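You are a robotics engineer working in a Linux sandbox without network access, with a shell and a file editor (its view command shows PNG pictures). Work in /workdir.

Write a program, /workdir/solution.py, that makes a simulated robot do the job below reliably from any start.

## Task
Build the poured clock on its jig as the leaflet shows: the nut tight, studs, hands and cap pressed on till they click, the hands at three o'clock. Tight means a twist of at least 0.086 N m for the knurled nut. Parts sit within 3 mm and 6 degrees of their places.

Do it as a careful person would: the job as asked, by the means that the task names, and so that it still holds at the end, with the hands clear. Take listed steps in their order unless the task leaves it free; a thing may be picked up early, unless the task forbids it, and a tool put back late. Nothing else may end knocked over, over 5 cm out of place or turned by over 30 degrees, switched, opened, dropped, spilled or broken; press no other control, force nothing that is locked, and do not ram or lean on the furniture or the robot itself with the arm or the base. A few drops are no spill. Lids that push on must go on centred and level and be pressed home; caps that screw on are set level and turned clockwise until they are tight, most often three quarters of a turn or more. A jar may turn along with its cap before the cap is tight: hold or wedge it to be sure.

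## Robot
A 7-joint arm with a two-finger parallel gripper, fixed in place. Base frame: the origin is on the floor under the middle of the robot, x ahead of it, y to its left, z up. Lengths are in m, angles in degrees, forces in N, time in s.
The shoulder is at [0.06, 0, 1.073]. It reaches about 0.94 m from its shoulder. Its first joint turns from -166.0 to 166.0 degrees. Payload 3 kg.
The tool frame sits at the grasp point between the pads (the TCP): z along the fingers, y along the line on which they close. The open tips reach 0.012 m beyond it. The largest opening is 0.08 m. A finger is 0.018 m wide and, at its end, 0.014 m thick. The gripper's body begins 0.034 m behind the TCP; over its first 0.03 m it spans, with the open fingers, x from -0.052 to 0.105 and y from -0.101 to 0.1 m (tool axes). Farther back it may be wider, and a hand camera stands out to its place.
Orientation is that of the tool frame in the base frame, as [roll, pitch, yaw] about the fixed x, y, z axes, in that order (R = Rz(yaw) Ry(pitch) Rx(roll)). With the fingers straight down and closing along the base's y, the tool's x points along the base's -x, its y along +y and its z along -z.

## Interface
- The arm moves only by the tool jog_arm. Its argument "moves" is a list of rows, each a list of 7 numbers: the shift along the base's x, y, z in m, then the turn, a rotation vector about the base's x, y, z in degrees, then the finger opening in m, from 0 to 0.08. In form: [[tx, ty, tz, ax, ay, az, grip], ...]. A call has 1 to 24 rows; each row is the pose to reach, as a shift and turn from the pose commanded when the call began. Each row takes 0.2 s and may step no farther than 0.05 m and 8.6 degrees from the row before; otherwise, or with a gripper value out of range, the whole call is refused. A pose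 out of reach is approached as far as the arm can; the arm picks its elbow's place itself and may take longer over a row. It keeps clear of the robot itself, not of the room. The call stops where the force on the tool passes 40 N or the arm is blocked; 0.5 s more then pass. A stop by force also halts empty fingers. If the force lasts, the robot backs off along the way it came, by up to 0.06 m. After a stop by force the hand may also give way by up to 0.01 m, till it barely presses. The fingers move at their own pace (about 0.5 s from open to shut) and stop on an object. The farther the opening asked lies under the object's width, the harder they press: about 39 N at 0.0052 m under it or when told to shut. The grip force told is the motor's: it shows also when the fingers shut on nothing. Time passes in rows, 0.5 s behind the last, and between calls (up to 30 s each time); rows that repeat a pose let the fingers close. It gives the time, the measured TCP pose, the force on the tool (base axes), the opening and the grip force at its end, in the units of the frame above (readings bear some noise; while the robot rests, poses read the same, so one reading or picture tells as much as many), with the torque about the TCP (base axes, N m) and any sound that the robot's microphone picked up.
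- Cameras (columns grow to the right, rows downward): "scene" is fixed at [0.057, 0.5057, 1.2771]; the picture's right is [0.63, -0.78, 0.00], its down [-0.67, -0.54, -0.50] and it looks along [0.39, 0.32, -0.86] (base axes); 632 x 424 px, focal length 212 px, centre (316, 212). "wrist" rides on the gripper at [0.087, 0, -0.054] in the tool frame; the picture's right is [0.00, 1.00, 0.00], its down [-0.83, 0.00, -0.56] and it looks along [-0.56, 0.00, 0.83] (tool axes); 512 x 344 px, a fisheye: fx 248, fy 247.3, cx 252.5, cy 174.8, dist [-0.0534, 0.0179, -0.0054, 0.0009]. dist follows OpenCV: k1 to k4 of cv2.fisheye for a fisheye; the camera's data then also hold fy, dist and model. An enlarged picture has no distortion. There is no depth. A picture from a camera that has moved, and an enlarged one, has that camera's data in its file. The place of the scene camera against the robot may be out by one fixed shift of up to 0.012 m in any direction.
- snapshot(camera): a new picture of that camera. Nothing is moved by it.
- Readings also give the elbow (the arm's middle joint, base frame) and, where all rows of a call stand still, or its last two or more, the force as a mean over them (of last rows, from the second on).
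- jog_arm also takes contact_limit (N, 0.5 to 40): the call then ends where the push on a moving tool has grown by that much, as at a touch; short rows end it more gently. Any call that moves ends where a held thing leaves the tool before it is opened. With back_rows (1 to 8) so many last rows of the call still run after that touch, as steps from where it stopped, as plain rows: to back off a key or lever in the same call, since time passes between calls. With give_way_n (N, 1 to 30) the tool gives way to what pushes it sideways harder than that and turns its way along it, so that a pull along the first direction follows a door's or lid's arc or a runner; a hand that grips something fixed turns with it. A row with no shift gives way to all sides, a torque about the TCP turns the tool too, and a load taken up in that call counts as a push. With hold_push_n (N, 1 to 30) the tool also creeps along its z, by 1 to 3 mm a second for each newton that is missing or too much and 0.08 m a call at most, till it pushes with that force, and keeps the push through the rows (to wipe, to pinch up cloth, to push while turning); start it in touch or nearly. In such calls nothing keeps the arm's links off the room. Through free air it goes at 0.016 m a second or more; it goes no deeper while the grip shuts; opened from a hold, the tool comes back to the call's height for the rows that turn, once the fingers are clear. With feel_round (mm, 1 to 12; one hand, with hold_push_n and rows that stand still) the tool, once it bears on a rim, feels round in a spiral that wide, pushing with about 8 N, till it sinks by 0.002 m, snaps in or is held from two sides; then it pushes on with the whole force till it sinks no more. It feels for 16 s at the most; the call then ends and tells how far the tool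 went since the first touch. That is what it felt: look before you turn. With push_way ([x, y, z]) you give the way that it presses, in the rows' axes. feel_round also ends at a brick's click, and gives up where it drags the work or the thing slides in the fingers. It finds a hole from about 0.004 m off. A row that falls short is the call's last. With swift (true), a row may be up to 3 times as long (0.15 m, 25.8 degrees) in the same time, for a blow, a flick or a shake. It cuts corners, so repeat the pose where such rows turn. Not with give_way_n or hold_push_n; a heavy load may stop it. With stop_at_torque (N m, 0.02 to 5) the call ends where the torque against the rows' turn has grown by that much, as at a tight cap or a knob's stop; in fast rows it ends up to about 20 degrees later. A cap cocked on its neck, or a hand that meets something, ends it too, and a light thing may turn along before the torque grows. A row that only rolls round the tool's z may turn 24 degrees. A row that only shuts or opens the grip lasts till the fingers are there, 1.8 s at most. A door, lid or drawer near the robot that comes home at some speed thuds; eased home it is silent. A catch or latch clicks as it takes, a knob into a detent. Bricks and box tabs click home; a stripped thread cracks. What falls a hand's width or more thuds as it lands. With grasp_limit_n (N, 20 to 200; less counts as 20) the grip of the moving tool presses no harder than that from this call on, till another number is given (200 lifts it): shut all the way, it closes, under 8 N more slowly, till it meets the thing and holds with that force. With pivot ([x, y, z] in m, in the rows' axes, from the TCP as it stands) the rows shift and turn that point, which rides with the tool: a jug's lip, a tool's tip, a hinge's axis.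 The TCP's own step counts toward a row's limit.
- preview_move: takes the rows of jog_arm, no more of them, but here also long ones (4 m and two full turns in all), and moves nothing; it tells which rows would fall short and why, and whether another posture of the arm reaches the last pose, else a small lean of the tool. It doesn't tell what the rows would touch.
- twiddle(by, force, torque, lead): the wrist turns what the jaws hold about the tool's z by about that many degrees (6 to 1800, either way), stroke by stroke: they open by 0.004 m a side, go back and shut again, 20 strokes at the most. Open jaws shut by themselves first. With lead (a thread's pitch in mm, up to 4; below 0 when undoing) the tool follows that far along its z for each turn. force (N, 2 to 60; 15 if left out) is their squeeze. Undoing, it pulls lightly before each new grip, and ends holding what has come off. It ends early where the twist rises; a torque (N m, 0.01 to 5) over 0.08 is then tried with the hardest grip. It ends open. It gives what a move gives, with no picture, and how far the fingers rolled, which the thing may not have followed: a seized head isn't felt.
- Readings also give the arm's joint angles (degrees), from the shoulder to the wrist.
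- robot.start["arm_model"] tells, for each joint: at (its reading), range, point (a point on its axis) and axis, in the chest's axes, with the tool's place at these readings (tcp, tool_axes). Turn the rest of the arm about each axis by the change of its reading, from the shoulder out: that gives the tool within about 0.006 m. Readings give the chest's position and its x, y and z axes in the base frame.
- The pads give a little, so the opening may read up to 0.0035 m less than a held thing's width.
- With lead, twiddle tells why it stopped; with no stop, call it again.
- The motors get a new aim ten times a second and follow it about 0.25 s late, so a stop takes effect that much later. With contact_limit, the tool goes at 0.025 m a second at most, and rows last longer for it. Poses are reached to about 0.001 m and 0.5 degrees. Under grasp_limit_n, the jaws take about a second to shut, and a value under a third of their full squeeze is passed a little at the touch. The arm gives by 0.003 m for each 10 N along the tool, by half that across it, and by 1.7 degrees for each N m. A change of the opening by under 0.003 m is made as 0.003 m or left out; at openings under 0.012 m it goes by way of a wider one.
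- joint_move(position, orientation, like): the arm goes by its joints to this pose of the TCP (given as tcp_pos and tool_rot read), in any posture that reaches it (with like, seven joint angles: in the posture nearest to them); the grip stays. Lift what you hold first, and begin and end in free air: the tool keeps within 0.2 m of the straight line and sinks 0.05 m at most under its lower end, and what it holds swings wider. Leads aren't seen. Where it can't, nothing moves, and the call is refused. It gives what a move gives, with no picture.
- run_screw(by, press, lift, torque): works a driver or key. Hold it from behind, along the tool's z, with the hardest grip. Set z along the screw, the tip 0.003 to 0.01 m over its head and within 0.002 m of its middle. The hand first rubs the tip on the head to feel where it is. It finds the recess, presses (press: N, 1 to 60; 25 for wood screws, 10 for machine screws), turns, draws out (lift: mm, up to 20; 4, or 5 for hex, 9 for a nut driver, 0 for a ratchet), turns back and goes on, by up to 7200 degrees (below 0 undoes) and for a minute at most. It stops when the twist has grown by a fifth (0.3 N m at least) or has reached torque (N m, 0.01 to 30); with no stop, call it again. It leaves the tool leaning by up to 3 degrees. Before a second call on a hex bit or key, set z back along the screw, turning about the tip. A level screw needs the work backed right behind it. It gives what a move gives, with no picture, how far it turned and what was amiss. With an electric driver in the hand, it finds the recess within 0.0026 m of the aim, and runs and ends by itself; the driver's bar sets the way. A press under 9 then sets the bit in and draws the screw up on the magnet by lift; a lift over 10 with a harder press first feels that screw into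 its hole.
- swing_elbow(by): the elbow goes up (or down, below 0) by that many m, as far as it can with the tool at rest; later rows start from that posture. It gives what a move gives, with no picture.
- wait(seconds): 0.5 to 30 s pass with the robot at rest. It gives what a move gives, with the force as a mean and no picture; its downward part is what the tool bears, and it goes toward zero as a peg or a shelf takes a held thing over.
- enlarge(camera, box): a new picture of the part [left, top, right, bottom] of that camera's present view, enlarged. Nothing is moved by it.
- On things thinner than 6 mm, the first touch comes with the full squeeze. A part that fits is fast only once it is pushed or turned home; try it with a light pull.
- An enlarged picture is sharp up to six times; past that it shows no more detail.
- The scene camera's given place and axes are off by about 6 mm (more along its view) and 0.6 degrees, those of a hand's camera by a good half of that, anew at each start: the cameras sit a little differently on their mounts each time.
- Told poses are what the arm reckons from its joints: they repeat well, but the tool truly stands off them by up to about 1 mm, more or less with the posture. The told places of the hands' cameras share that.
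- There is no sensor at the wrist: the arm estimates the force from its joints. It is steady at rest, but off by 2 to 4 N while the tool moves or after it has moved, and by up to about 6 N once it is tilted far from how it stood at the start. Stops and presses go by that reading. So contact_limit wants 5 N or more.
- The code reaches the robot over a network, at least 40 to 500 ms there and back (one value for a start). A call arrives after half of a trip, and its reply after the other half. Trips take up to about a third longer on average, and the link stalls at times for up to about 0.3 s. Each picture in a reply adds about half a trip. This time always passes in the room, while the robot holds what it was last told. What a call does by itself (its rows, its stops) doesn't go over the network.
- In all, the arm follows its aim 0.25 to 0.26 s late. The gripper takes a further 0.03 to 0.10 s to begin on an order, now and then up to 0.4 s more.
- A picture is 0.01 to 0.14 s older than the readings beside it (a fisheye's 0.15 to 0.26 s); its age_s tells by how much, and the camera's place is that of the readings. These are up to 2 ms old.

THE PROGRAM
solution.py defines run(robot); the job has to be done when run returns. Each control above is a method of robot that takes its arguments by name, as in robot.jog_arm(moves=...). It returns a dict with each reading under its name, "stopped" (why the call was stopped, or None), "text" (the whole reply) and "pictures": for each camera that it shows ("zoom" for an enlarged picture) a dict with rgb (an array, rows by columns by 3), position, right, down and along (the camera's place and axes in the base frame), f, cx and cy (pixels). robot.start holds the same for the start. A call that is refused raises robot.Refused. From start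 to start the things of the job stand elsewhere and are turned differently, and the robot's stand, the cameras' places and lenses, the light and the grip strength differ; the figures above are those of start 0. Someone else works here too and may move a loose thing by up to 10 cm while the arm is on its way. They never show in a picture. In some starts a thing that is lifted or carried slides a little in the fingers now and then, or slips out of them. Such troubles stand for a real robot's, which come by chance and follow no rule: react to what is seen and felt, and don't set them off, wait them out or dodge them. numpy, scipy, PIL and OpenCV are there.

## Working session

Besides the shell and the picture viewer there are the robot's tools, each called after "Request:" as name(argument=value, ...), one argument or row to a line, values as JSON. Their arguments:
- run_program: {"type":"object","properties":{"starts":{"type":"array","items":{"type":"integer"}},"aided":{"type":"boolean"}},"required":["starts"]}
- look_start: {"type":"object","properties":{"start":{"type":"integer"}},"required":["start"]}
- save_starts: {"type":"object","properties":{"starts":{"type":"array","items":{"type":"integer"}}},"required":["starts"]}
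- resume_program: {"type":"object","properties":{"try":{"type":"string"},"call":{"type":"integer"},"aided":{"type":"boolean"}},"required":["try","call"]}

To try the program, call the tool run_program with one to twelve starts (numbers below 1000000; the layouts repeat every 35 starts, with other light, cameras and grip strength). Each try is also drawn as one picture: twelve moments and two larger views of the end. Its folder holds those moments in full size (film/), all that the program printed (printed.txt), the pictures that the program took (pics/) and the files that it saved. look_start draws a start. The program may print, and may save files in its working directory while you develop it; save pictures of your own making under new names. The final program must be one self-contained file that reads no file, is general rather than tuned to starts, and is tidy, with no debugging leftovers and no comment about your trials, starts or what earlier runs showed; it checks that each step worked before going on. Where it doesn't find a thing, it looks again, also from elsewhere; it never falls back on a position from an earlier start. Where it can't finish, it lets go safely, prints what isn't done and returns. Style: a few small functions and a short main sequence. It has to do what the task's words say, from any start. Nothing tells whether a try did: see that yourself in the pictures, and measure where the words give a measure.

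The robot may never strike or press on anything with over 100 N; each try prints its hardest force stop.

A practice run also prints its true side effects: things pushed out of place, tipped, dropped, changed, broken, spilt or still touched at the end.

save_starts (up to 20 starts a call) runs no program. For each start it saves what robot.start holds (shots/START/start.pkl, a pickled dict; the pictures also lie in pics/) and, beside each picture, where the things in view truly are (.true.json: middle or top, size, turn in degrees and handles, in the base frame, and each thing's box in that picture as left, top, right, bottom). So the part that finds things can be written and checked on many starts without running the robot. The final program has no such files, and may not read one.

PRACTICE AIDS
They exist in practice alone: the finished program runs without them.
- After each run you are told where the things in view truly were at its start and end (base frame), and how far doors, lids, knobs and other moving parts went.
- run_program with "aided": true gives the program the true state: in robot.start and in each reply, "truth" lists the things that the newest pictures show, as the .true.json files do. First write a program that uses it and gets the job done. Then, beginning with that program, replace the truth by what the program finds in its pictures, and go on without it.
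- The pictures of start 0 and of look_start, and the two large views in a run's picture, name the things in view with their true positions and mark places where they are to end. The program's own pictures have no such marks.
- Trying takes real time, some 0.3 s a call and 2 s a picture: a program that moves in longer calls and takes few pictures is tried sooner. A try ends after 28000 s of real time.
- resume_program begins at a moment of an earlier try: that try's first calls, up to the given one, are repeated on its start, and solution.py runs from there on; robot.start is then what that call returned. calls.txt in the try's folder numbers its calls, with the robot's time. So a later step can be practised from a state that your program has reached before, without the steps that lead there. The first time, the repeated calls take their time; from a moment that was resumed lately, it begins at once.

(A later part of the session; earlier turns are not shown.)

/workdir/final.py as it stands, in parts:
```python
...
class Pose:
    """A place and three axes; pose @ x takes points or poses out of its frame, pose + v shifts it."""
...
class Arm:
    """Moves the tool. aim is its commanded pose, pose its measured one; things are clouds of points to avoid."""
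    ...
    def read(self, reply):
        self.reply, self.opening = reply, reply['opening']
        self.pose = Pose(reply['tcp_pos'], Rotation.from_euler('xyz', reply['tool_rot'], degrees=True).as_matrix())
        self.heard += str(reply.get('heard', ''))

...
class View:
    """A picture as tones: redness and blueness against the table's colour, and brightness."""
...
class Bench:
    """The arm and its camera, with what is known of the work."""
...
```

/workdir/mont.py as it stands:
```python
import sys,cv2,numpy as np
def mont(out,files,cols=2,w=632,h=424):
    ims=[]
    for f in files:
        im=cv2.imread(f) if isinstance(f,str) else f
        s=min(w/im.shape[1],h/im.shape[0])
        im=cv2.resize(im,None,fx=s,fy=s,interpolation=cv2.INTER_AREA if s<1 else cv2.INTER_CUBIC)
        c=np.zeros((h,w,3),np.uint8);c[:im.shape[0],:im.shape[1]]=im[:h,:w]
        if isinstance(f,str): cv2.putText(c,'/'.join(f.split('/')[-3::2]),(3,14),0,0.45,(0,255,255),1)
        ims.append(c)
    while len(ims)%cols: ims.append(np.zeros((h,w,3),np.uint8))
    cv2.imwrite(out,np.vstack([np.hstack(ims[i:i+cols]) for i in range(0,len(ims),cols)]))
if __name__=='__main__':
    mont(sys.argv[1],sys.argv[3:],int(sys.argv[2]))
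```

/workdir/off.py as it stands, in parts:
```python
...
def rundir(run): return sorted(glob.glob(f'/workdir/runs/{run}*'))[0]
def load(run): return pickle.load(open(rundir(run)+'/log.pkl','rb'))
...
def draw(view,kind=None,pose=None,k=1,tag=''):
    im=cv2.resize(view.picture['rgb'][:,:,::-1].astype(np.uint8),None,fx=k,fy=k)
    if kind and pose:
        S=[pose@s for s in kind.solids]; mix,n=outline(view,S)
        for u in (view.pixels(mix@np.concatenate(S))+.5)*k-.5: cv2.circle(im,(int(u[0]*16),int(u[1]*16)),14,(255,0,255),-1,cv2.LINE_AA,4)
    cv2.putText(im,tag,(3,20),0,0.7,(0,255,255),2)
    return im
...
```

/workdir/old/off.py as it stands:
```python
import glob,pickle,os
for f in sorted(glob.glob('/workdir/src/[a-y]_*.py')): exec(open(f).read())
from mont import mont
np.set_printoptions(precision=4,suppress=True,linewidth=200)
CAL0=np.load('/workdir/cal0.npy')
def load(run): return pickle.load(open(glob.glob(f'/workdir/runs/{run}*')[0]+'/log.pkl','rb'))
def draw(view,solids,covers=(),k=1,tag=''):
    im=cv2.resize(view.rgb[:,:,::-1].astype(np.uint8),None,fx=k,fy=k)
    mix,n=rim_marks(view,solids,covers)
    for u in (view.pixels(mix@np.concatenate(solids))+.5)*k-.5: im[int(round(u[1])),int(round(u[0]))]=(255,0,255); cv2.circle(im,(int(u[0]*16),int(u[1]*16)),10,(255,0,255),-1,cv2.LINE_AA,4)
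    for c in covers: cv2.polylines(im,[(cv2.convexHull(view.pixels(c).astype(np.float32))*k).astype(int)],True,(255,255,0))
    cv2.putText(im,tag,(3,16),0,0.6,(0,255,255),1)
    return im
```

```bash
cd /workdir; head -c 14000 runs/025_start0/printed.txt | cut -c1-230
```

```text
[0 0] == look_round
[15 24]   leaflet [[-0.5132  0.1964  0.74  ]
 [ 0.4855  0.144   0.74  ]]
[19 34]   fit find_face face [9] [0.1522 0.6772 0.7769] yaw -60.7 tilt 0.0 q 0.86 moved [ 1.5  0.6 -3.1] 0.7 | true [-7.2 -3.2 -0.9] yaw -61.0 tilt 0 z [0.772, 0.78]
[27 50]   fit ring_pose face [10] [0.1529 0.676  0.7787] yaw -60.8 tilt 0.4 q 1.00 moved [ 0.7 -0.2 -1.3] 0.4 | true [-7.9 -2.  -2.7] yaw -61.0 tilt 0 z [0.772, 0.78]
[27 50]   fit ring_pose face [11] [0.1519 0.6775 0.7782] yaw -60.7 tilt 0.1 q 0.94 moved [-0.3  0.4  1.2] 0.1 | true [-6.9 -3.5 -2.2] yaw -61.0 tilt 0 z [0.772, 0.78]
[27 50]   fit ring_pose face [12] [0.1498 0.6784 0.7786] yaw -60.8 tilt 0.2 q 0.97 moved [-0.4 -0.7  1.6] 0.3 | true [-4.8 -4.4 -2.6] yaw -61.0 tilt 0 z [0.772, 0.78]
[27 50]   fit ring_pose face [13] [0.1486 0.6765 0.7785] yaw -60.7 tilt 0.2 q 0.98 moved [0.4 0.3 1.5] 0.2 | true [-3.6 -2.5 -2.5] yaw -61.0 tilt 0 z [0.772, 0.78]
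[27 50]   mount [-0.6266 -1.046  -2.371 ] 1.1182188308098675
[31 62]   fit measure_jig nest [14, 15] [0.3078 0.5189 0.7628] yaw -46.0 tilt 0.0 q 0.64 moved [-1.4 -0.6 -0.2] 1.0 
[31 62] == clear_studs
[33 70] == rack_stud gold stud [0.372  0.4406 0.755 ]
[39 78]   fit free_rack_hole free hole in the rack [18, 19] [0.4985 0.1717 0.754 ] yaw 0.0 tilt 0.0 q 0.21 moved [ 1.2 -0.  -0. ] 0.0 
[43 82]   fit free_rack_hole free hole in the rack [20, 21] [0.5893 0.2428 0.7536] yaw 0.0 tilt 0.0 q 0.21 moved [-1.3 -0.9 -0.4] 0.0 
[47 87]   fit free_rack_hole free hole in the rack [22, 23] [0.5604 0.2183 0.7539] yaw 0.0 tilt 0.0 q 0.13 moved [ 0.6 -1.4 -0.1] 0.0 
[51 91]   fit free_rack_hole free hole in the rack [24, 25] [0.5512 0.2157 0.7539] yaw 0.0 tilt 0.0 q 0.20 moved [-2.  -1.3 -0.1] 0.0 
[55 96]   fit free_rack_hole free hole in the rack [26, 27] [0.5194 0.2229 0.7537] yaw 0.0 tilt 0.0 q 0.26 moved [ 2.2 -2.2 -0.3] 0.0 
[59 100]   fit free_rack_hole free hole in the rack [28, 29] [0.4656 0.2153 0.754 ] yaw 0.0 tilt 0.0 q 0.17 moved [-0.9 -0.3  0. ] 0.0 
[63 104]   fit free_rack_hole free hole in the rack [30, 31] [0.5026 0.2453 0.754 ] yaw 0.0 tilt 0.0 q 0.07 moved [ 0.1  0.3 -0. ] 0.0 
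[67 109]   fit free_rack_hole free hole in the rack [32, 33] [0.4088 0.2631 0.754 ] yaw 0.0 tilt 0.0 q 0.18 moved [-1.8  0.8 -0. ] 0.0 
[71 113]   fit free_rack_hole free hole in the rack [34, 35] [0.4074 0.2667 0.754 ] yaw -0.0 tilt 0.0 q 0.08 moved [-0.5 -0.9 -0. ] 0.0 
[75 118]   fit free_rack_hole free hole in the rack [36, 37] [0.4222 0.2941 0.754 ] yaw -0.0 tilt 0.0 q 0.18 moved [-0.3 -0.3  0. ] 0.0 
[79 122]   fit free_rack_hole free hole in the rack [38, 39] [0.4444 0.3192 0.7542] yaw 0.0 tilt 0.0 q 0.17 moved [-0.8 -0.5  0.2] 0.0 
[83 126]   fit free_rack_hole free hole in the rack [40, 41] [0.3984 0.3168 0.754 ] yaw -0.0 tilt 0.0 q 0.14 moved [-1.5 -0.3  0. ] 0.0 
[87 130]   fit free_rack_hole free hole in the rack [42, 43] [0.4247 0.3316 0.7536] yaw -0.0 tilt 0.0 q 0.63 moved [-0.5 -1.5 -0.4] 0.0 
[91 135]   fit examine gold stud [44, 45] [0.3729 0.4425 0.7565] yaw 0.0 tilt 0.2 q 0.64 moved [ 0.9  0.8 -2.5] 0.2 | true [ 0.1  0.5 -4.5] yaw -68.0 tilt 0 z [0.744, 0.76]
[91 135]   grip at [ 0.1   -0.006  0.757] yaw 61 lean 0 shift -5 clear [ 0. 15. 14. 34. 79.] over -244
[93 141]   fit take gold stud [44, 45, 46] [0.3732 0.4432 0.7554] yaw 0.0 tilt 0.2 q 0.71 moved [ 0.4  0.7 -1.2] 0.1 | true [-0.2 -0.2 -3.4] yaw -68.0 tilt 0 z [0.744, 0.76]
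[93 141]   fit take gold stud [46] [0.3733 0.4431 0.7555] yaw 0.0 tilt 0.2 q 0.90 moved [ 0.1 -0.   0.1] 0.0 | true [-0.3 -0.1 -3.5] yaw -68.0 tilt 0 z [0.744, 0.76]
[94 144]    # jog_arm [0.3755, 0.4389, 0.7697] F [-0.9, 0.3, 0.9] w 0.0226 stopped in row 10: the force on the tool changed by as much as was ask 
rack_stud: the fingers met something
[96 148] == rack_stud gold stud [0.372  0.4406 0.755 ]
[102 156]   fit free_rack_hole free hole in the rack [48, 49] [0.4983 0.1714 0.7541] yaw -0.0 tilt 0.0 q 0.22 moved [ 1.1 -0.3  0.1] 0.0 
[106 160]   fit free_rack_hole free hole in the rack [50, 51] [0.5896 0.2428 0.7536] yaw -0.0 tilt 0.0 q 0.25 moved [-0.9 -0.9 -0.4] 0.0 
[110 165]   fit free_rack_hole free hole in the rack [52, 53] [0.5587 0.2174 0.754 ] yaw -0.0 tilt 0.0 q 0.10 moved [ 0.1 -0.9 -0. ] 0.0 
[114 169]   fit free_rack_hole free hole in the rack [54, 55] [0.5189 0.2255 0.7539] yaw 0.0 tilt 0.0 q 0.15 moved [ 1.7 -0.8 -0.1] 0.0 
[118 174]   fit free_rack_hole free hole in the rack [56, 57] [0.4657 0.2154 0.754 ] yaw 0.0 tilt 0.0 q 0.16 moved [-0.9 -0.3 -0. ] 0.0 
[122 178]   fit free_rack_hole free hole in the rack [58, 59] [0.5025 0.2448 0.754 ] yaw 0.0 tilt 0.0 q 0.10 moved [-0.1 -0.2 -0. ] 0.0 
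[126 182]   fit free_rack_hole free hole in the rack [60, 61] [0.462  0.2167 0.754 ] yaw -0.0 tilt 0.0 q 0.20 moved [-0.6 -4.3 -0. ] 0.0 
[130 187]   fit free_rack_hole free hole in the rack [62, 63] [0.4896 0.2432 0.7538] yaw -0.0 tilt 0.0 q 0.16 moved [-2.3 -0.5 -0.2] 0.0 
[134 191]   fit free_rack_hole free hole in the rack [64, 65] [0.4566 0.2226 0.7543] yaw 0.0 tilt 0.0 q 0.18 moved [2.1 0.2 0.3] 0.0 
[138 195]   fit free_rack_hole free hole in the rack [66, 67] [0.4894 0.2436 0.7537] yaw 0.0 tilt 0.0 q 0.28 moved [-2.4 -1.4 -0.3] 0.0 
[142 200]   fit free_rack_hole free hole in the rack [68, 69] [0.4086 0.2631 0.754 ] yaw -0.0 tilt 0.0 q 0.16 moved [-2.   0.8  0. ] 0.0 
[146 204]   fit free_rack_hole free hole in the rack [70, 71] [0.409  0.269  0.7541] yaw -0.0 tilt 0.0 q 0.13 moved [1.1 1.3 0.1] 0.0 
[150 209]   fit free_rack_hole free hole in the rack [72, 73] [0.4225 0.2942 0.7543] yaw 0.0 tilt 0.0 q 0.19 moved [-1.4 -0.1  0.3] 0.0 
[154 213]   fit free_rack_hole free hole in the rack [74, 75] [0.4453 0.3191 0.7541] yaw -0.0 tilt 0.0 q 0.11 moved [-1.3 -0.6  0.1] 0.0 
[158 217]   fit free_rack_hole free hole in the rack [76, 77] [0.3982 0.3169 0.754 ] yaw -0.0 tilt 0.0 q 0.13 moved [-1.7 -0.1  0. ] 0.0 
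[162 222]   fit free_rack_hole free hole in the rack [78, 79] [0.4247 0.3316 0.7536] yaw 0.0 tilt 0.0 q 0.64 moved [-0.5 -1.4 -0.4] 0.0 
[166 226]   fit examine gold stud [80, 81] [0.3727 0.4426 0.7568] yaw 0.0 tilt 0.1 q 0.63 moved [ 0.8  0.2 -2.2] 0.1 | true [ 0.3  0.4 -4.8] yaw -68.0 tilt 0 z [0.744, 0.76]
[166 226]   grip at [ 0.1   -0.006  0.757] yaw 61 lean 0 shift -5 clear [ 0. 15. 14. 34. 79.] over -244
[168 232]   fit take gold stud [80, 81, 82] [0.3729 0.4433 0.7554] yaw -0.0 tilt 0.1 q 0.73 moved [ 0.2  0.7 -1.4] 0.1 | true [ 0.1 -0.3 -3.4] yaw -68.0 tilt 0 z [0.744, 0.76]
[168 232]   fit take gold stud [82] [0.373  0.4432 0.7555] yaw -0.0 tilt 0.2 q 0.89 moved [ 0.1 -0.   0.1] 0.0 | true [ 0.  -0.2 -3.5] yaw -68.0 tilt 0 z [0.744, 0.76]
[169 236]    # jog_arm [0.3743, 0.4391, 0.7698] F [-0.3, -0.3, 1.0] w 0.0226 stopped in row 10: the force on the tool changed by as much as was ask 
rack_stud: the fingers met something
[171 239] == rack_stud gold stud [0.372  0.4406 0.755 ]
[177 248]   fit free_rack_hole free hole in the rack [84, 85] [0.4983 0.1713 0.7542] yaw 0.0 tilt 0.0 q 0.25 moved [ 1.1 -0.4  0.2] 0.0 
[181 252]   fit free_rack_hole free hole in the rack [86, 87] [0.5895 0.2426 0.7536] yaw 0.0 tilt 0.0 q 0.22 moved [-1.  -1.1 -0.4] 0.0 
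[185 256]   fit free_rack_hole free hole in the rack [88, 89] [0.5552 0.2181 0.7541] yaw -0.0 tilt 0.0 q 0.15 moved [0.7 1.1 0.1] 0.0 
[189 261]   fit free_rack_hole free hole in the rack [90, 91] [0.5196 0.2232 0.7538] yaw -0.0 tilt 0.0 q 0.23 moved [ 2.4 -1.9 -0.2] 0.0 
[193 265]   fit free_rack_hole free hole in the rack [92, 93] [0.4656 0.2153 0.7539] yaw -0.0 tilt 0.0 q 0.19 moved [-0.9 -0.4 -0.1] 0.0 
[197 269]   fit free_rack_hole free hole in the rack [94, 95] [0.5025 0.2451 0.754 ] yaw 0.0 tilt 0.0 q 0.09 moved [-0.   0.1  0. ] 0.0 
[201 274]   fit free_rack_hole free hole in the rack [96, 97] [0.4619 0.2164 0.754 ] yaw -0.0 tilt 0.0 q 0.28 moved [-0.7 -4.6 -0. ] 0.0 
[205 278]   fit free_rack_hole free hole in the rack [98, 99] [0.4906 0.2435 0.7535] yaw 0.0 tilt 0.0 q 0.21 moved [-1.3 -0.2 -0.5] 0.0 
[209 282]   fit free_rack_hole free hole in the rack [100, 101] [0.4585 0.2239 0.7544] yaw 0.0 tilt 0.0 q 0.19 moved [-1.4 -1.2  0.4] 0.0 
[213 287]   fit free_rack_hole free hole in the rack [102, 103] [0.4898 0.2435 0.7538] yaw -0.0 tilt 0.0 q 0.29 moved [-0.8 -0.2 -0.2] 0.0 
[217 291]   fit free_rack_hole free hole in the rack [104, 105] [0.4087 0.2628 0.754 ] yaw -0.0 tilt 0.0 q 0.16 moved [-1.8  0.4  0. ] 0.0 
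[221 296]   fit free_rack_hole free hole in the rack [106, 107] [0.4221 0.2943 0.7542] yaw -0.0 tilt 0.0 q 0.14 moved [-0.4 -0.1  0.2] 0.0 
[225 300]   fit free_rack_hole free hole in the rack [108, 109] [0.4444 0.3189 0.7542] yaw -0.0 tilt 0.0 q 0.17 moved [-0.8 -0.8  0.2] 0.0 
[229 304]   fit free_rack_hole free hole in the rack [110, 111] [0.3977 0.3166 0.754 ] yaw 0.0 tilt 0.0 q 0.17 moved [-0.8 -0.4  0. ] 0.0 
[233 309]   fit free_rack_hole free hole in the rack [112, 113] [0.4247 0.3316 0.7537] yaw -0.0 tilt 0.0 q 0.63 moved [-0.5 -1.5 -0.3] 0.0 
[237 314]   fit examine gold stud [114, 115] [0.3725 0.4426 0.7566] yaw -0.0 tilt 0.2 q 0.60 moved [ 0.6  0.8 -2.4] 0.2 | true [ 0.5  0.4 -4.6] yaw -68.0 tilt 0 z [0.744, 0.76]
[237 314] == rack_stud gold stud [0.422  0.4236 0.755 ]
[243 322]   fit free_rack_hole free hole in the rack [117, 118] [0.4982 0.171  0.7538] yaw 0.0 tilt 0.0 q 0.28 moved [ 1.  -0.7 -0.2] 0.0 
[247 326]   fit free_rack_hole free hole in the rack [119, 120] [0.5895 0.2427 0.7536] yaw 0.0 tilt 0.0 q 0.23 moved [-1.1 -1.  -0.4] 0.0 
[251 330]   fit free_rack_hole free hole in the rack [121, 122] [0.5556 0.2181 0.7541] yaw 0.0 tilt 0.0 q 0.17 moved [-0.3  1.1  0.1] 0.0 
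[255 335]   fit free_rack_hole free hole in the rack [123, 124] [0.5194 0.2229 0.7537] yaw -0.0 tilt 0.0 q 0.23 moved [ 2.2 -2.2 -0.3] 0.0 
[259 339]   fit free_rack_hole free hole in the rack [125, 126] [0.4654 0.2151 0.7539] yaw -0.0 tilt 0.0 q 0.20 moved [-1.1 -0.6 -0.1] 0.0 
[263 344]   fit free_rack_hole free hole in the rack [127, 128] [0.458  0.2235 0.7545] yaw -0.0 tilt 0.0 q 0.19 moved [-1.9 -1.6  0.5] 0.0 
[267 348]   fit free_rack_hole free hole in the rack [129, 130] [0.4087 0.2626 0.754 ] yaw 0.0 tilt 0.0 q 0.15 moved [-1.8  0.3  0. ] 0.0 
[271 353]   fit free_rack_hole free hole in the rack [131, 132] [0.4222 0.2943 0.7541] yaw -0.0 tilt 0.0 q 0.18 moved [-0.4 -0.   0.1] 0.0 
[275 357]   fit free_rack_hole free hole in the rack [133, 134] [0.4443 0.3189 0.7543] yaw 0.0 tilt 0.0 q 0.17 moved [-0.9 -0.8  0.3] 0.0 
[279 362]   fit free_rack_hole free hole in the rack [135, 136] [0.3976 0.3166 0.7541] yaw -0.0 tilt 0.0 q 0.15 moved [-0.9 -0.4  0.1] 0.0 
[283 366]   fit free_rack_hole free hole in the rack [137, 138] [0.4246 0.3314 0.7536] yaw 0.0 tilt 0.0 q 0.64 moved [-0.6 -1.6 -0.4] 0.0 
[287 371]   fit examine gold stud [139, 140] [0.4238 0.4254 0.752 ] yaw -0.1 tilt 0.3 q 0.60 moved [ 1.2  0.7 -3. ] 0.3 | true [ 0.2  0.6 -4. ] yaw -3.0 tilt 0 z [0.74, 0.756]
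[287 371]   grip at [0.148 0.019 0.752] yaw -14 lean 0 shift 0 clear [ 5. 15. 22. 44. 75.] over -222
[289 375]   fit take gold stud [139, 140, 141] [0.4239 0.4246 0.7517] yaw 0.8 tilt 0.6 q 0.59 moved [ 0.1 -0.8 -0.4] 1.0 | true [ 0.1  1.4 -3.7] yaw -3.0 tilt 0 z [0.74, 0.756]
[289 375]   fit take gold stud [141] [0.4239 0.4246 0.7517] yaw 0.7 tilt 0.7 q 1.00 moved [-0. -0.  0.] 0.1 | true [ 0.1  1.4 -3.7] yaw -3.0 tilt 0 z [0.74, 0.756]
[294 384]   fit look_at_held gold stud [142] [0.4252 0.3301 0.7806] yaw -0.2 tilt 0.5 q 0.77 moved [ 0.2 -0.7  0.1] 0.4 | true [-0.2  0.9 -3.6] yaw -3.0 tilt 0 z [0.769, 0.785]
[294 384]   held [ 0.9557 -0.7636 10.2561] w 0.0137 aim-pose [-0.304   0.655  -0.0753] [21, 24, 18, 137, -22, 21, 28]
[296 388]   lowered: tool-goal [ 0.8875 -0.2642 -0.0564] F [-0.4, 0.5, 0.6]
[297 390] == rack_stud white stud [0.41   0.4586 0.755 ]
[304 399]   fit free_rack_hole free hole in the rack [144, 145] [0.5898 0.2425 0.7538] yaw -0.0 tilt 0.0 q 0.25 moved [-2.1  0.1 -0.2] 0.0 
[308 404]   fit free_rack_hole free hole in the rack [146, 147] [0.4986 0.1715 0.7541] yaw 0.0 tilt 0.0 q 0.24 moved [ 0.1 -0.2  0.1] 0.0 
[312 408]   fit free_rack_hole free hole in the rack [148, 149] [0.5528 0.2128 0.7539] yaw 0.0 tilt 0.0 q 0.22 moved [-0.5 -2.9 -0.1] 0.0 
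[316 413]   fit free_rack_hole free hole in the rack [150, 151] [0.5198 0.2237 0.7541] yaw -0.0 tilt 0.0 q 0.20 moved [ 1.3 -0.   0.1] 0.0 
[320 417]   fit free_rack_hole free hole in the rack [152, 153] [0.4653 0.2154 0.7541] yaw 0.0 tilt 0.0 q 0.21 moved [-1.2 -0.3  0.1] 0.0 
[324 422]   fit free_rack_hole free hole in the rack [154, 155] [0.4603 0.2243 0.7538] yaw -0.0 tilt 0.0 q 0.20 moved [-0.9 -0.7 -0.2] 0.0 
[328 426]   fit free_rack_hole free hole in the rack [156, 157] [0.4531 0.2196 0.7541] yaw -0.0 tilt 0.0 q 0.17 moved [-0.1 -1.5  0.1] 0.0 
[332 430]   fit free_rack_hole free hole in the rack [158, 159] [0.4904 0.2434 0.7536] yaw -0.0 tilt 0.0 q 0.24 moved [-1.4 -0.3 -0.4] 0.0 
[336 435]   fit free_rack_hole free hole in the rack [160, 161] [0.4087 0.2628 0.754 ] yaw -0.0 tilt 0.0 q 0.16 moved [-1.8  0.5 -0. ] 0.0 
[340 439]   fit free_rack_hole free hole in the rack [162, 163] [0.4223 0.2941 0.7542] yaw -0.0 tilt 0.0 q 0.21 moved [-0.2 -0.2  0.2] 0.0 
[344 443]   fit free_rack_hole free hole in the rack [164, 165] [0.4447 0.3182 0.7542] yaw -0.0 tilt 0.0 q 0.21 moved [-0.6 -0.2  0.2] 0.0 
[348 448]   fit free_rack_hole free hole in the rack [166, 167] [0.4321 0.3293 0.7537] yaw -0.0 tilt 0.0 q 0.20 moved [ 0.2 -1.  -0.3] 0.0 
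[352 452]   fit free_rack_hole free hole in the rack [168, 169] [0.3979 0.3167 0.754 ] yaw -0.0 tilt 0.0 q 0.15 moved [-0.7 -0.4  0. ] 0.0 
[356 456]   fit free_rack_hole free hole in the rack [170, 171] [0.4193 0.3317 0.7539] yaw 0.0 tilt 0.0 q 0.21 moved [ 0.8 -0.  -0.1] 0.0 
[360 460]   fit free_rack_hole free hole in the rack [172, 173] [0.4186 0.342  0.754 ] yaw 0.0 tilt 0.0 q 0.21 moved [ 0.1 -0.3 -0. ] 0.0 
[364 465]   fit free_rack_hole free hole in the rack [174, 175] [0.3753 0.338  0.7539] yaw 0.0 tilt 0.0 q 0.11 moved [-3.2 -0.4 -0.1] 0.0 
[368 469]   fit fr
```

```bash
cd /workdir && grep -v "fit free_rack" runs/025_start14/printed.txt | cut -c1-230 | head -120
```

```text
[0 0] == look_round
[15 23]   leaflet [[-0.5176  0.1238  0.74  ]
 [ 0.4786  0.211   0.74  ]]
[19 35]   fit find_face face [9] [0.0762 0.6972 0.7784] yaw -44.8 tilt 0.0 q 0.89 moved [-1.4 -1.2 -1.6] 0.2 | true [-4.2 -4.2 -2.4] yaw -45.0 tilt 0 z [0.772, 0.78]
[27 51]   fit ring_pose face [10] [0.0766 0.6975 0.7808] yaw -44.9 tilt 0.1 q 0.60 moved [-0.6  0.3  0.8] 0.1 | true [-4.6 -4.5 -4.8] yaw -45.0 tilt 0 z [0.772, 0.78]
[27 51]   fit ring_pose face [11] [0.0768 0.6974 0.7808] yaw -44.9 tilt 0.2 q 0.60 moved [-0.4  0.2  0.8] 0.2 | true [-4.8 -4.4 -4.8] yaw -45.0 tilt 0 z [0.772, 0.78]
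[27 51]   fit ring_pose face [12] [0.0766 0.697  0.7807] yaw -44.9 tilt 0.2 q 0.61 moved [ 0.4 -0.2  0.7] 0.2 | true [-4.6 -4.  -4.7] yaw -45.0 tilt 0 z [0.772, 0.78]
[27 51]   fit ring_pose face [13] [0.0771 0.6974 0.7802] yaw -44.8 tilt 0.3 q 0.71 moved [-0.1  0.2  0.2] 0.3 | true [-5.1 -4.4 -4.2] yaw -45.0 tilt 0 z [0.772, 0.78]
[27 51]   mount [ 0.1218 -0.0402  0.6569] 0.8292045886384273
[31 64]   fit measure_jig nest [14, 15] [0.2725 0.4837 0.7623] yaw -45.6 tilt 0.0 q 0.63 moved [ 1.3  0.3 -0.7] 0.6 
[31 64] == clear_studs
[33 71] == rack_stud gold stud [0.4134 0.5177 0.755 ]
[91 140]   fit examine gold stud [44, 45] [0.416  0.5201 0.7519] yaw -0.0 tilt 0.2 q 0.63 moved [ 0.7  0.6 -3.1] 0.2 | true [ 0.   0.9 -3.9] yaw 50.0 tilt 0 z [0.74, 0.756]
[91 140]   grip at [0.074 0.128 0.752] yaw 31 lean 0 shift 0 clear [ 8. 12. 13. 20. 22.] over -153
[93 145]   fit take gold stud [44, 45, 46] [0.4163 0.5201 0.7512] yaw 0.1 tilt 0.5 q 0.78 moved [ 0.3  0.  -0.7] 0.4 | true [-0.3  0.9 -3.2] yaw 50.0 tilt 0 z [0.74, 0.756]
[93 145]   fit take gold stud [46] [0.4163 0.52   0.7513] yaw 0.1 tilt 0.6 q 1.00 moved [ 0.  -0.1  0.1] 0.0 | true [-0.3  1.  -3.3] yaw 50.0 tilt 0 z [0.74, 0.756]
[98 155]   fit look_at_held gold stud [47] [0.4786 0.3328 0.781 ] yaw -44.9 tilt 0.0 q 0.74 moved [ 0.4 -0.7  0.3] 0.1 | true [-0.6  1.2 -3. ] yaw 4.0 tilt 2 z [0.769, 0.786]
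[98 155]   held [ 0.1518 -0.8591 10.9849] w 0.013 aim-pose [ 0.6086 -0.5235 -0.2047] [34, 27, 4, 129, -5, 24, 12]
[100 160]    # jog_arm [0.4779, 0.3347, 0.7764] F [-1.1, 1.1, 0.3] w 0.0131 stopped in row 5: the force on the tool changed by as much as was aske 
[101 164]    # jog_arm [0.4773, 0.3316, 0.7692] F [-2.6, -0.6, 1.7] w 0.013 stopped in row 3: it sank and bears again, or is held from two sides;  {'the tool went since the first touch': [-0.0008, -0.0031, -0.007]}
[101 164]   lowered: tool-goal [ 0.     0.    -0.781] F [-2.6, -0.6, 1.7]
[102 165] == rack_stud white stud [0.4344 0.4887 0.755 ]
[177 254]   fit examine white stud [83, 84] [0.4358 0.4918 0.751 ] yaw 0.0 tilt 0.2 q 0.67 moved [-0.4  0.1  0. ] 0.2 | true [-0.8  0.2 -3. ] yaw 160.0 tilt 0 z [0.74, 0.756]
[177 254]   grip at [0.108 0.122 0.751] yaw 1 lean 0 shift 0 clear [23. 20. 25. 28. 44.] over -164
[179 258]   fit take white stud [83, 84, 85] [0.4358 0.4918 0.751 ] yaw -0.2 tilt 0.4 q 0.30 moved [-0.   0.  -0.1] 0.3 
[179 258]   fit take white stud [85] [0.4358 0.4918 0.751 ] yaw -0.2 tilt 0.4 q 0.02 moved [-0.  0.  0.] 0.0 
rack_stud: it is no longer where it was
[181 262] == rack_stud white stud [0.4344 0.4887 0.755 ]
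[249 343] == seat_movement
[255 355]   fit examine movement [121, 122] [0.1281 0.3892 0.7559] yaw 75.1 tilt 0.6 q 0.68 moved [ 0.8 -0.1  0.9] 3.1 | true [-10.1   2.8  13.1] yaw 76.0 tilt 0 z [0.74, 0.798]
[255 355]   grip at [-0.033 -0.169  0.756] yaw 121 lean 0 shift 0 clear [48. 35. 21. 25. 83.] over -384
[257 363]   fit take movement [121, 122, 123] [0.1279 0.3892 0.7568] yaw 75.2 tilt 1.6 q 0.55 moved [-0.1  0.1  0.9] 1.1 | true [-9.9  2.8 12.2] yaw 76.0 tilt 0 z [0.74, 0.798]
[257 363]   fit take movement [123] [0.1271 0.3896 0.7562] yaw 75.1 tilt 1.2 q 0.97 moved [-0.9  0.3 -0.6] 0.5 | true [-9.1  2.4 12.8] yaw 76.0 tilt 0 z [0.74, 0.798]
[262 374]   fit look_at_held movement [124] [0.273  0.4842 0.7955] yaw -45.3 tilt 0.4 q 0.80 moved [ 1.1  0.3 -0.2] 0.5 | true [ 5.   6.8 12.5] yaw -45.0 tilt 0 z [0.779, 0.837]
[262 374]   held [ 0.1209 -0.5443 15.0656] w 0.0066 aim-pose [ 0.6393 -0.1684  0.0453] [58, 24, 8, 131, -8, 26, 27]
[264 378]    # jog_arm [0.2712, 0.4847, 0.7948] F [-1.7, 1.4, 0.2] w 0.0066 stopped in row 5: the force on the tool changed by as much as was aske 
[265 382]    # jog_arm [0.2732, 0.4843, 0.7896] F [-1.8, 2.0, -0.5] w 0.0066 stopped in row 3: it sank and bears again, or is held from two sides;  {'the tool went since the first touch': [0.0016, -0.0004, -0.005]}
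[266 383]   lowered: tool-goal [-0.3     0.      0.5354] F [-2.5, 2.3, 0.0]
[272 391]   fit seat_movement movement [125, 126] [0.273  0.4829 0.7753] yaw -45.6 tilt 0.4 q 0.61 moved [ 0.5 -0.8  1.3] 0.4 | true [ 6.   8.1 11.7] yaw -45.0 tilt 0 z [0.758, 0.816]
[272 391] == put_washer rubber washer
[278 400]   fit examine rubber washer [128, 129] [0.4723 0.2278 0.7578] yaw -0.1 tilt 0.5 q 0.78 moved [ 0.4 -0.2 -1.2] 0.5 | true [0.7 0.2 0.2] yaw 136.0 tilt 0 z [0.757, 0.76]
[278 400]   grip at [ 0.323 -0.036  0.758] yaw -29 lean 0 shift 0 clear [152. 141. 102. 139. 109.] over -309
[280 405]   fit take rubber washer [128, 129, 130] [0.4724 0.2273 0.7586] yaw -0.8 tilt 1.1 q 0.71 moved [ 0.1 -0.5  0.8] 1.5 | true [ 0.6  0.7 -0.6] yaw 136.0 tilt 0 z [0.757, 0.76]
[280 405]   fit take rubber washer [130] [0.4727 0.2273 0.7582] yaw -0.8 tilt 1.0 q 1.00 moved [ 0.3 -0.  -0.4] 0.1 | true [ 0.3  0.7 -0.2] yaw 136.0 tilt 0 z [0.757, 0.76]
[285 415]   fit look_at_held rubber washer [131] [0.2731 0.4831 0.8333] yaw 45.2 tilt 2.4 q 0.78 moved [ 0.5 -0.1  0.8] 2.4 | true [-0.1  0.9 -0.3] yaw -179.0 tilt 3 z [0.831, 0.836]
[285 415]   held [-0.1891 -0.4707  7.9313] w 0.0266 aim-pose [ 0.3613 -0.2079  0.0127] [57, 19, 8, 132, -6, 28, 10]
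[287 422]   lowered: tool-goal [-0.4364  0.3894  0.5988] F [0.2, 1.7, -0.1]
[292 431]    # jog_arm [0.2729, 0.4828, 0.7889] F [-1.2, 0.1, 0.8] w 0.0118 stopped in row 13: the force on the tool changed by as much as was ask 
[292 431]   touch -0.1
[292 431] == lay_face
[297 443]   fit find_face face [133] [0.0766 0.6969 0.7777] yaw -45.6 tilt 0.0 q 0.88 moved [ 0.3 -0.6 -2.3] 0.6 | true [-4.6 -3.9 -1.7] yaw -45.0 tilt 0 z [0.772, 0.78]
[299 446]   fit ring_pose face [134] [0.0768 0.6971 0.7804] yaw -45.8 tilt 0.1 q 0.60 moved [0.1 0.3 0.4] 0.2 | true [-4.8 -4.1 -4.4] yaw -45.0 tilt 0 z [0.772, 0.78]
Stopped at the face: the face does not show where it should. Not done: the face, the brass washer, the nut, the stud at 12, the stud at 3, the stud at 6, the stud at 9, the stud at 1, the stud at 2, the stud at 4, the stud at 5, t
[300 449] end
```

```bash
cd /workdir && cat >> off.py <<'EOF'
def unpickle(path):
    out=[]
    with open(path,'rb') as f:
        while True:
            try: out.append(pickle.load(f))
            except EOFError: return out
class Run:
    def __init__(s,name):
        s.dir=rundir(name); s.raw={v['n']:v for v in unpickle(s.dir+'/views.pkl')}; s.fits=unpickle(s.dir+'/fits.pkl'); s.states=unpickle(s.dir+'/states.pkl')
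    def view(s,n):
        r=s.raw[n]; p=dict(r['picture']); p['rgb']=cv2.imdecode(p['rgb'],1); v=View(p,Pose(*r['camera']),r['table']); v.tool=Pose(*r['tool']); v.n=n; v.truth=r['truth']; v.tag=r['tag']; return v
    def bench(s,k=-1):
        st=s.states[k]; P=lambda p:None if p is None else Pose(p[0],np.array(p[1]))
        b=Bench.__new__(Bench); b.arm=Arm.__new__(Arm); b.arm.things=st['things']; b.jig=P(st['jig']); b.face=P(st['face']); b.spindle=st['spindle']; b.surveys={}; b.eye=Record(mount=P(st['mount']),told=P(st['told'])); return b
    def pic(s,n):
        v=s.view(n); fs=[f for f in s.fits if n in f['views']]
        if not fs: return draw(v,tag=f'{n} {v.tag[:22]}')
        f=fs[-1]; return draw(v,Record(solids=f['solids']),Pose(*f['pose']),tag=f"{n} {f['who'][:14]} {f['q']:.2f}")
def sheet(ims,cols=4,size=400,name='m'):
    ims=[cv2.copyMakeBorder(i,0,max(i.shape[:2])-i.shape[0],0,max(i.shape[:2])-i.shape[1],0) for i in ims]
    ims=[cv2.resize(i,(size,size),interpolation=cv2.INTER_AREA) for i in ims]
    while len(ims)%cols: ims.append(ims[0]*0)
    cv2.imwrite(f'/workdir/pics/{name}.png',np.vstack([np.hstack(ims[i:i+cols]) for i in range(0,len(ims),cols)]))
EOF
cat > sv.py <<'EOF'
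# sv.py cols size RUN:n,n,n RUN:n-n ...
import sys
exec(open('/workdir/off.py').read())
ims=[]
for a in sys.argv[3:]:
    r,ns=a.split(':'); R=Run(r)
    for x in ns.split(','):
        lo,_,hi=x.partition('-')
        ims+=[R.pic(n) for n in range(int(lo),int(hi or lo)+1)]
sheet(ims,int(sys.argv[1]),int(sys.argv[2]))
EOF
python3 sv.py 4 420 025_start0:17,42,32,44 025_start14:10,85,83,126 ; for s in 0 5; do grep -v "fit free_rack" runs/025_start$s/printed.txt | grep -A16 -m1 "== seat_mov" | cut -c1-200; done;  grep -v "fit free_rack" runs/025_start5/printed.txt | grep -B60 -m1 "== seat_mov" | grep -v "fit take\|   held" | cut -c1-180 | tail -32
```

```text
[832 1004] == seat_movement
[838 1015]   fit examine movement [406, 407] [0.204  0.3645 0.7577] yaw 29.4 tilt 0.8 q 0.62 moved [-0.  -0.4  2.7] 1.0 | true [-8.  -3.5 11.3] yaw 120.0 tilt 0 z [0.74, 0.798]
[838 1015]   grip at [ 0.039 -0.182  0.758] yaw 150 lean 0 shift 0 clear [57. 51. 26. 30. 85.] over -387
[840 1023]   fit take movement [406, 407, 408] [0.204  0.3651 0.7571] yaw 119.3 tilt 0.7 q 0.46 moved [-0.   0.6 -0.6] 0.8 | true [-8.  -4.1 11.9] yaw 120.0 tilt 0 z [0.74, 0.798]
[840 1023]   fit take movement [408] [0.2038 0.3656 0.7571] yaw 119.4 tilt 0.7 q 0.94 moved [-0.3  0.5  0. ] 0.2 | true [-7.8 -4.6 11.9] yaw 120.0 tilt 0 z [0.74, 0.798]
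[846 1037]   fit look_at_held movement [409] [0.3092 0.519  0.7959] yaw -45.7 tilt 0.5 q 0.77 moved [ 0.4 -0.9  0.4] 0.4 | true [ 5.8  8.  12.1] yaw -45.0 tilt 0 z [0.778, 0.837]
[846 1037]   held [-1.0498 -0.9876 14.2455] w 0.0066 aim-pose [-0.9296 -0.9377  0.2923] [50, 30, 14, 122, -14, 30, 45]
[848 1041]    # jog_arm [0.3075, 0.5198, 0.7939] F [-0.3, -0.9, 1.2] w 0.0066 stopped in row 5: the force on the tool changed by as much as was aske 
[849 1058]    # jog_arm [0.3065, 0.5189, 0.7891] F [2.2, -0.3, 7.2] w 0.0066  {'the tool went since the first touch': [-0.0011, -0.0016, -0.0045]}
[850 1060]    # jog_arm [0.3065, 0.5189, 0.7892] F [-0.5, -0.4, 1.0] w 0.0066 stopped in row 3: the force on the tool changed by as much as was aske 
[850 1060]   lowered: tool-goal [0.     0.     0.9602] F [-0.5, -0.4, 1.0]
[856 1067]   fit seat_movement movement [410, 411] [0.3075 0.5184 0.7772] yaw -45.9 tilt 0.5 q 0.60 moved [-0.3 -0.5  3.2] 0.5 | true [6.5 8.6 9.8] yaw -45.0 tilt 0 z [0.758, 0.816]
seat_movement: it is not down in the nest
[857 1069] == seat_movement
[875 1108]   fit examine movement [419, 420] [0.2946 0.5261 0.7484] yaw 43.7 tilt 0.3 q 0.19 moved [0.1 1.2 1.4] 1.8 | true [19.4  0.9 38.6] yaw -45.0 tilt 0 z [0.758, 0.816]
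[879 1114]   fit examine movement [421, 422] [-0.0111  0.4471  0.7389] yaw 43.9 tilt 0.2 q 0.13 moved [ 0.4  0.2 -0.1] 1.9 
[883 1120]   fit examine movement [423, 424] [0.1656 0.2637 0.7474] yaw 42.8 tilt 0.1 q 0.10 moved [0.3 0.8 0.4] 0.8 
[548 665] == seat_movement
[554 677]   fit examine movement [266, 267] [0.1955 0.4672 0.757 ] yaw 17.3 tilt 0.2 q 0.94 moved [ 0.3 -0.   2. ] 0.8 | true [-3.5  8.8 12. ] yaw 17.0 tilt 0 z [0.74, 0.798]
[554 677]   grip at [ 0.008 -0.167  0.757] yaw 62 lean 0 shift 0 clear [21. 20. 19. 29. 84.] over -296
[556 682]   fit take movement [266, 267, 268] [0.1953 0.4672 0.7574] yaw 17.2 tilt 0.3 q 0.77 moved [-0.2  0.1  0.5] 0.3 | true [-3.3  8.8 11.6] yaw 17.0 tilt 0 z [0.74, 0.798]
[556 682]   fit take movement [268] [0.195  0.4674 0.757 ] yaw 17.3 tilt 0.5 q 0.97 moved [-0.3  0.2 -0.4] 0.4 | true [-3.   8.6 12. ] yaw 17.0 tilt 0 z [0.74, 0.798]
seat_movement: the fingers met something
[559 689] == seat_movement
[565 701]   fit examine movement [270, 271] [0.1955 0.467  0.7569] yaw 17.3 tilt 0.2 q 0.93 moved [0.7 0.2 1.9] 0.8 | true [-3.5  9.  12.1] yaw 17.0 tilt 0 z [0.74, 0.798]
[565 701]   grip at [ 0.008 -0.167  0.757] yaw 62 lean 0 shift 0 clear [21. 20. 19. 30. 84.] over -296
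[567 706]   fit take movement [270, 271, 272] [0.1954 0.467  0.7573] yaw 17.2 tilt 0.3 q 0.83 moved [-0.1  0.1  0.4] 0.1 | true [-3.4  9.  11.7] yaw 17.0 tilt 0 z [0.74, 0.798]
[567 706]   fit take movement [272] [0.1951 0.4672 0.757 ] yaw 17.3 tilt 0.6 q 0.97 moved [-0.2  0.2 -0.3] 0.3 | true [-3.1  8.8 12. ] yaw 17.0 tilt 0 z [0.74, 0.798]
[572 716]   fit look_at_held movement [273] [0.3075 0.5912 0.7953] yaw -45.0 tilt 0.4 q 0.80 moved [ 0.2  0.1 -0.3] 0.2 | true [ 7.5  6.8 11.7] yaw -45.0 tilt 0 z [0.778, 0.837]
[572 716]   held [ 0.2372 -0.1327 15.765 ] w 0.0067 aim-pose [ 0.115  -0.4328  0.1813] [52, 38, 16, 106, -16, 37, 33]
[574 719]    # jog_arm [0.3076, 0.5911, 0.7956] F [0.8, 1.8, 2.0] w 0.0067 stopped in row 4: the force on the tool changed by as much as was aske 
[575 726]    # jog_arm [0.3076, 0.5896, 0.791] F [-0.8, 1.8, 1.3] w 0.0067 stopped in row 3: it sank and bears again, or is held from two sides;  {'the tool went since the first touch': [-0.0003, -0.0
[576 727]   lowered: tool-goal [0.     0.1    1.1336] F [-0.7, 0.9, 3.4]
[582 734]   fit seat_movement movement [274, 275] [0.3068 0.5898 0.7782] yaw -44.9 tilt 0.3 q 0.76 moved [-0.6 -0.9  4.2] 0.3 | true [8.2 7.2 8.8] yaw -45.0 tilt 0 z [0.758, 0.816]
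[27 48]   fit ring_pose face [13] [0.0662 0.766  0.7773] yaw -47.6 tilt 0.3 q 0.97 moved [-0.2  0.1  0.3] 0.3 | true [-3.2 -1.  -1.3] yaw -48.0 tilt 0 z [0.772, 0.78]
[27 48]   mount [-1.7696 -0.7774 -3.1125] 0.29968876338061057
[31 60]   fit measure_jig nest [14, 15] [0.3074 0.5907 0.7625] yaw -45.0 tilt 0.0 q 0.88 moved [ 2.2 -2.9 -0.5] 0.0 
[31 60] == clear_studs
[33 68] == rack_stud white stud [0.4048 0.6651 0.755 ]
[83 123]   fit examine white stud [40, 41] [0.4053 0.6656 0.7513] yaw -0.2 tilt 0.3 q 1.00 moved [ 0.5  0.4 -3.7] 0.4 | true [-0.3 -0.6 -3.3] yaw -121.0 tilt 0 z [0.74, 0.756]
[83 123]   grip at [0.016 0.122 0.751] yaw 0 lean 0 shift 0 clear [23. 20. 26. 28. 50.] over -35
[90 137]   fit look_at_held white stud [43] [0.494  0.4401 0.7815] yaw -15.1 tilt 0.2 q 0.72 moved [ 0.  -0.1  0.2] 0.1 | true [-0.  -0.1 -3.5] yaw -135.0 tilt 0 z [0.77, 0.786]
[92 141]   lowered: tool-goal [0.3826 0.3722 0.3715] F [-0.2, -0.6, 1.9]
[93 143] == rack_stud white stud [0.4528 0.6371 0.755 ]
[140 195]   fit examine white stud [65, 66] [0.453  0.6366 0.7516] yaw -0.1 tilt 0.1 q 1.00 moved [ 0.1  0.1 -3.4] 0.2 | true [ 0.   0.4 -3.6] yaw -139.0 tilt 0 z [0.74, 0.756]
[140 195]   grip at [0.07  0.135 0.752] yaw 30 lean 0 shift 5 clear [ 5. 15.  6. 14. 17.] over -32
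rack_stud: it is no longer where it was
[144 203] == rack_stud white stud [0.4528 0.6371 0.755 ]
[194 258] == rack_stud white stud [0.4738 0.6151 0.755 ]
[240 310]   fit examine white stud [114, 115] [0.4743 0.6151 0.7515] yaw -0.1 tilt 0.2 q 1.00 moved [ 0.4  0.5 -3.5] 0.2 | true [-0.3 -0.1 -3.5] yaw -6.0 tilt 0 z [0.74, 0.756]
[240 310]   grip at [0.101 0.135 0.751] yaw 0 lean 0 shift 0 clear [25. 22. 35. 20. 44.] over -43
rack_stud: the fingers met something
[245 320] == rack_stud white stud [0.4738 0.6151 0.755 ]
[287 367]   fit examine white stud [136, 137] [0.4744 0.6152 0.7511] yaw -0.2 tilt 0.3 q 1.00 moved [ 0.6  0.1 -3.9] 0.3 | true [-0.4 -0.2 -3.1] yaw -6.0 tilt 0 z [0.74, 0.756]
[287 367]   grip at [0.101 0.135 0.751] yaw 0 lean 0 shift 0 clear [25. 22. 34. 19. 44.] over -43
[294 380]   fit look_at_held white stud [139] [0.4696 0.4186 0.7814] yaw -15.1 tilt 0.0 q 0.74 moved [ 0.  -0.   0.6] 0.0 | true [ 0.4  0.4 -3.4] yaw -21.0 tilt 0 z [0.77, 0.787]
[296 384]   lowered: tool-goal [0.3076 0.445  0.7033] F [0.5, -0.8, 1.7]
[300 390] == rack_stud white stud [0.3776 0.5238 0.755 ]
[358 454]   fit examine white stud [168, 169] [0.3759 0.5228 0.7553] yaw -0.1 tilt 0.0 q 0.32 moved [-1.8  0.2  0.3] 0.1 
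[358 454] == rack_stud white stud [0.2406 0.6608 0.755 ]
[424 527]   fit examine white stud [201, 202] [0.2396 0.6593 0.7536] yaw 0.1 tilt 0.1 q 0.35 moved [ 0.2 -1.6 -1.4] 0.1 
[424 527] == rack_stud white stud [0.2326 0.6528 0.755 ]
[482 592]   fit examine white stud [230, 231] [0.2391 0.6585 0.7552] yaw -0.0 tilt 0.1 q 0.32 moved [-0.1 -1.5  0.2] 0.1 
[482 592] == rack_stud white stud [0.3696 0.5148 0.755 ]
[548 665]   fit examine white stud [263, 264] [0.3748 0.5165 0.7435] yaw 0.0 tilt 0.0 q 0.29 moved [0.4 1.7 0.5] 0.0 
[548 665] == seat_movement
```

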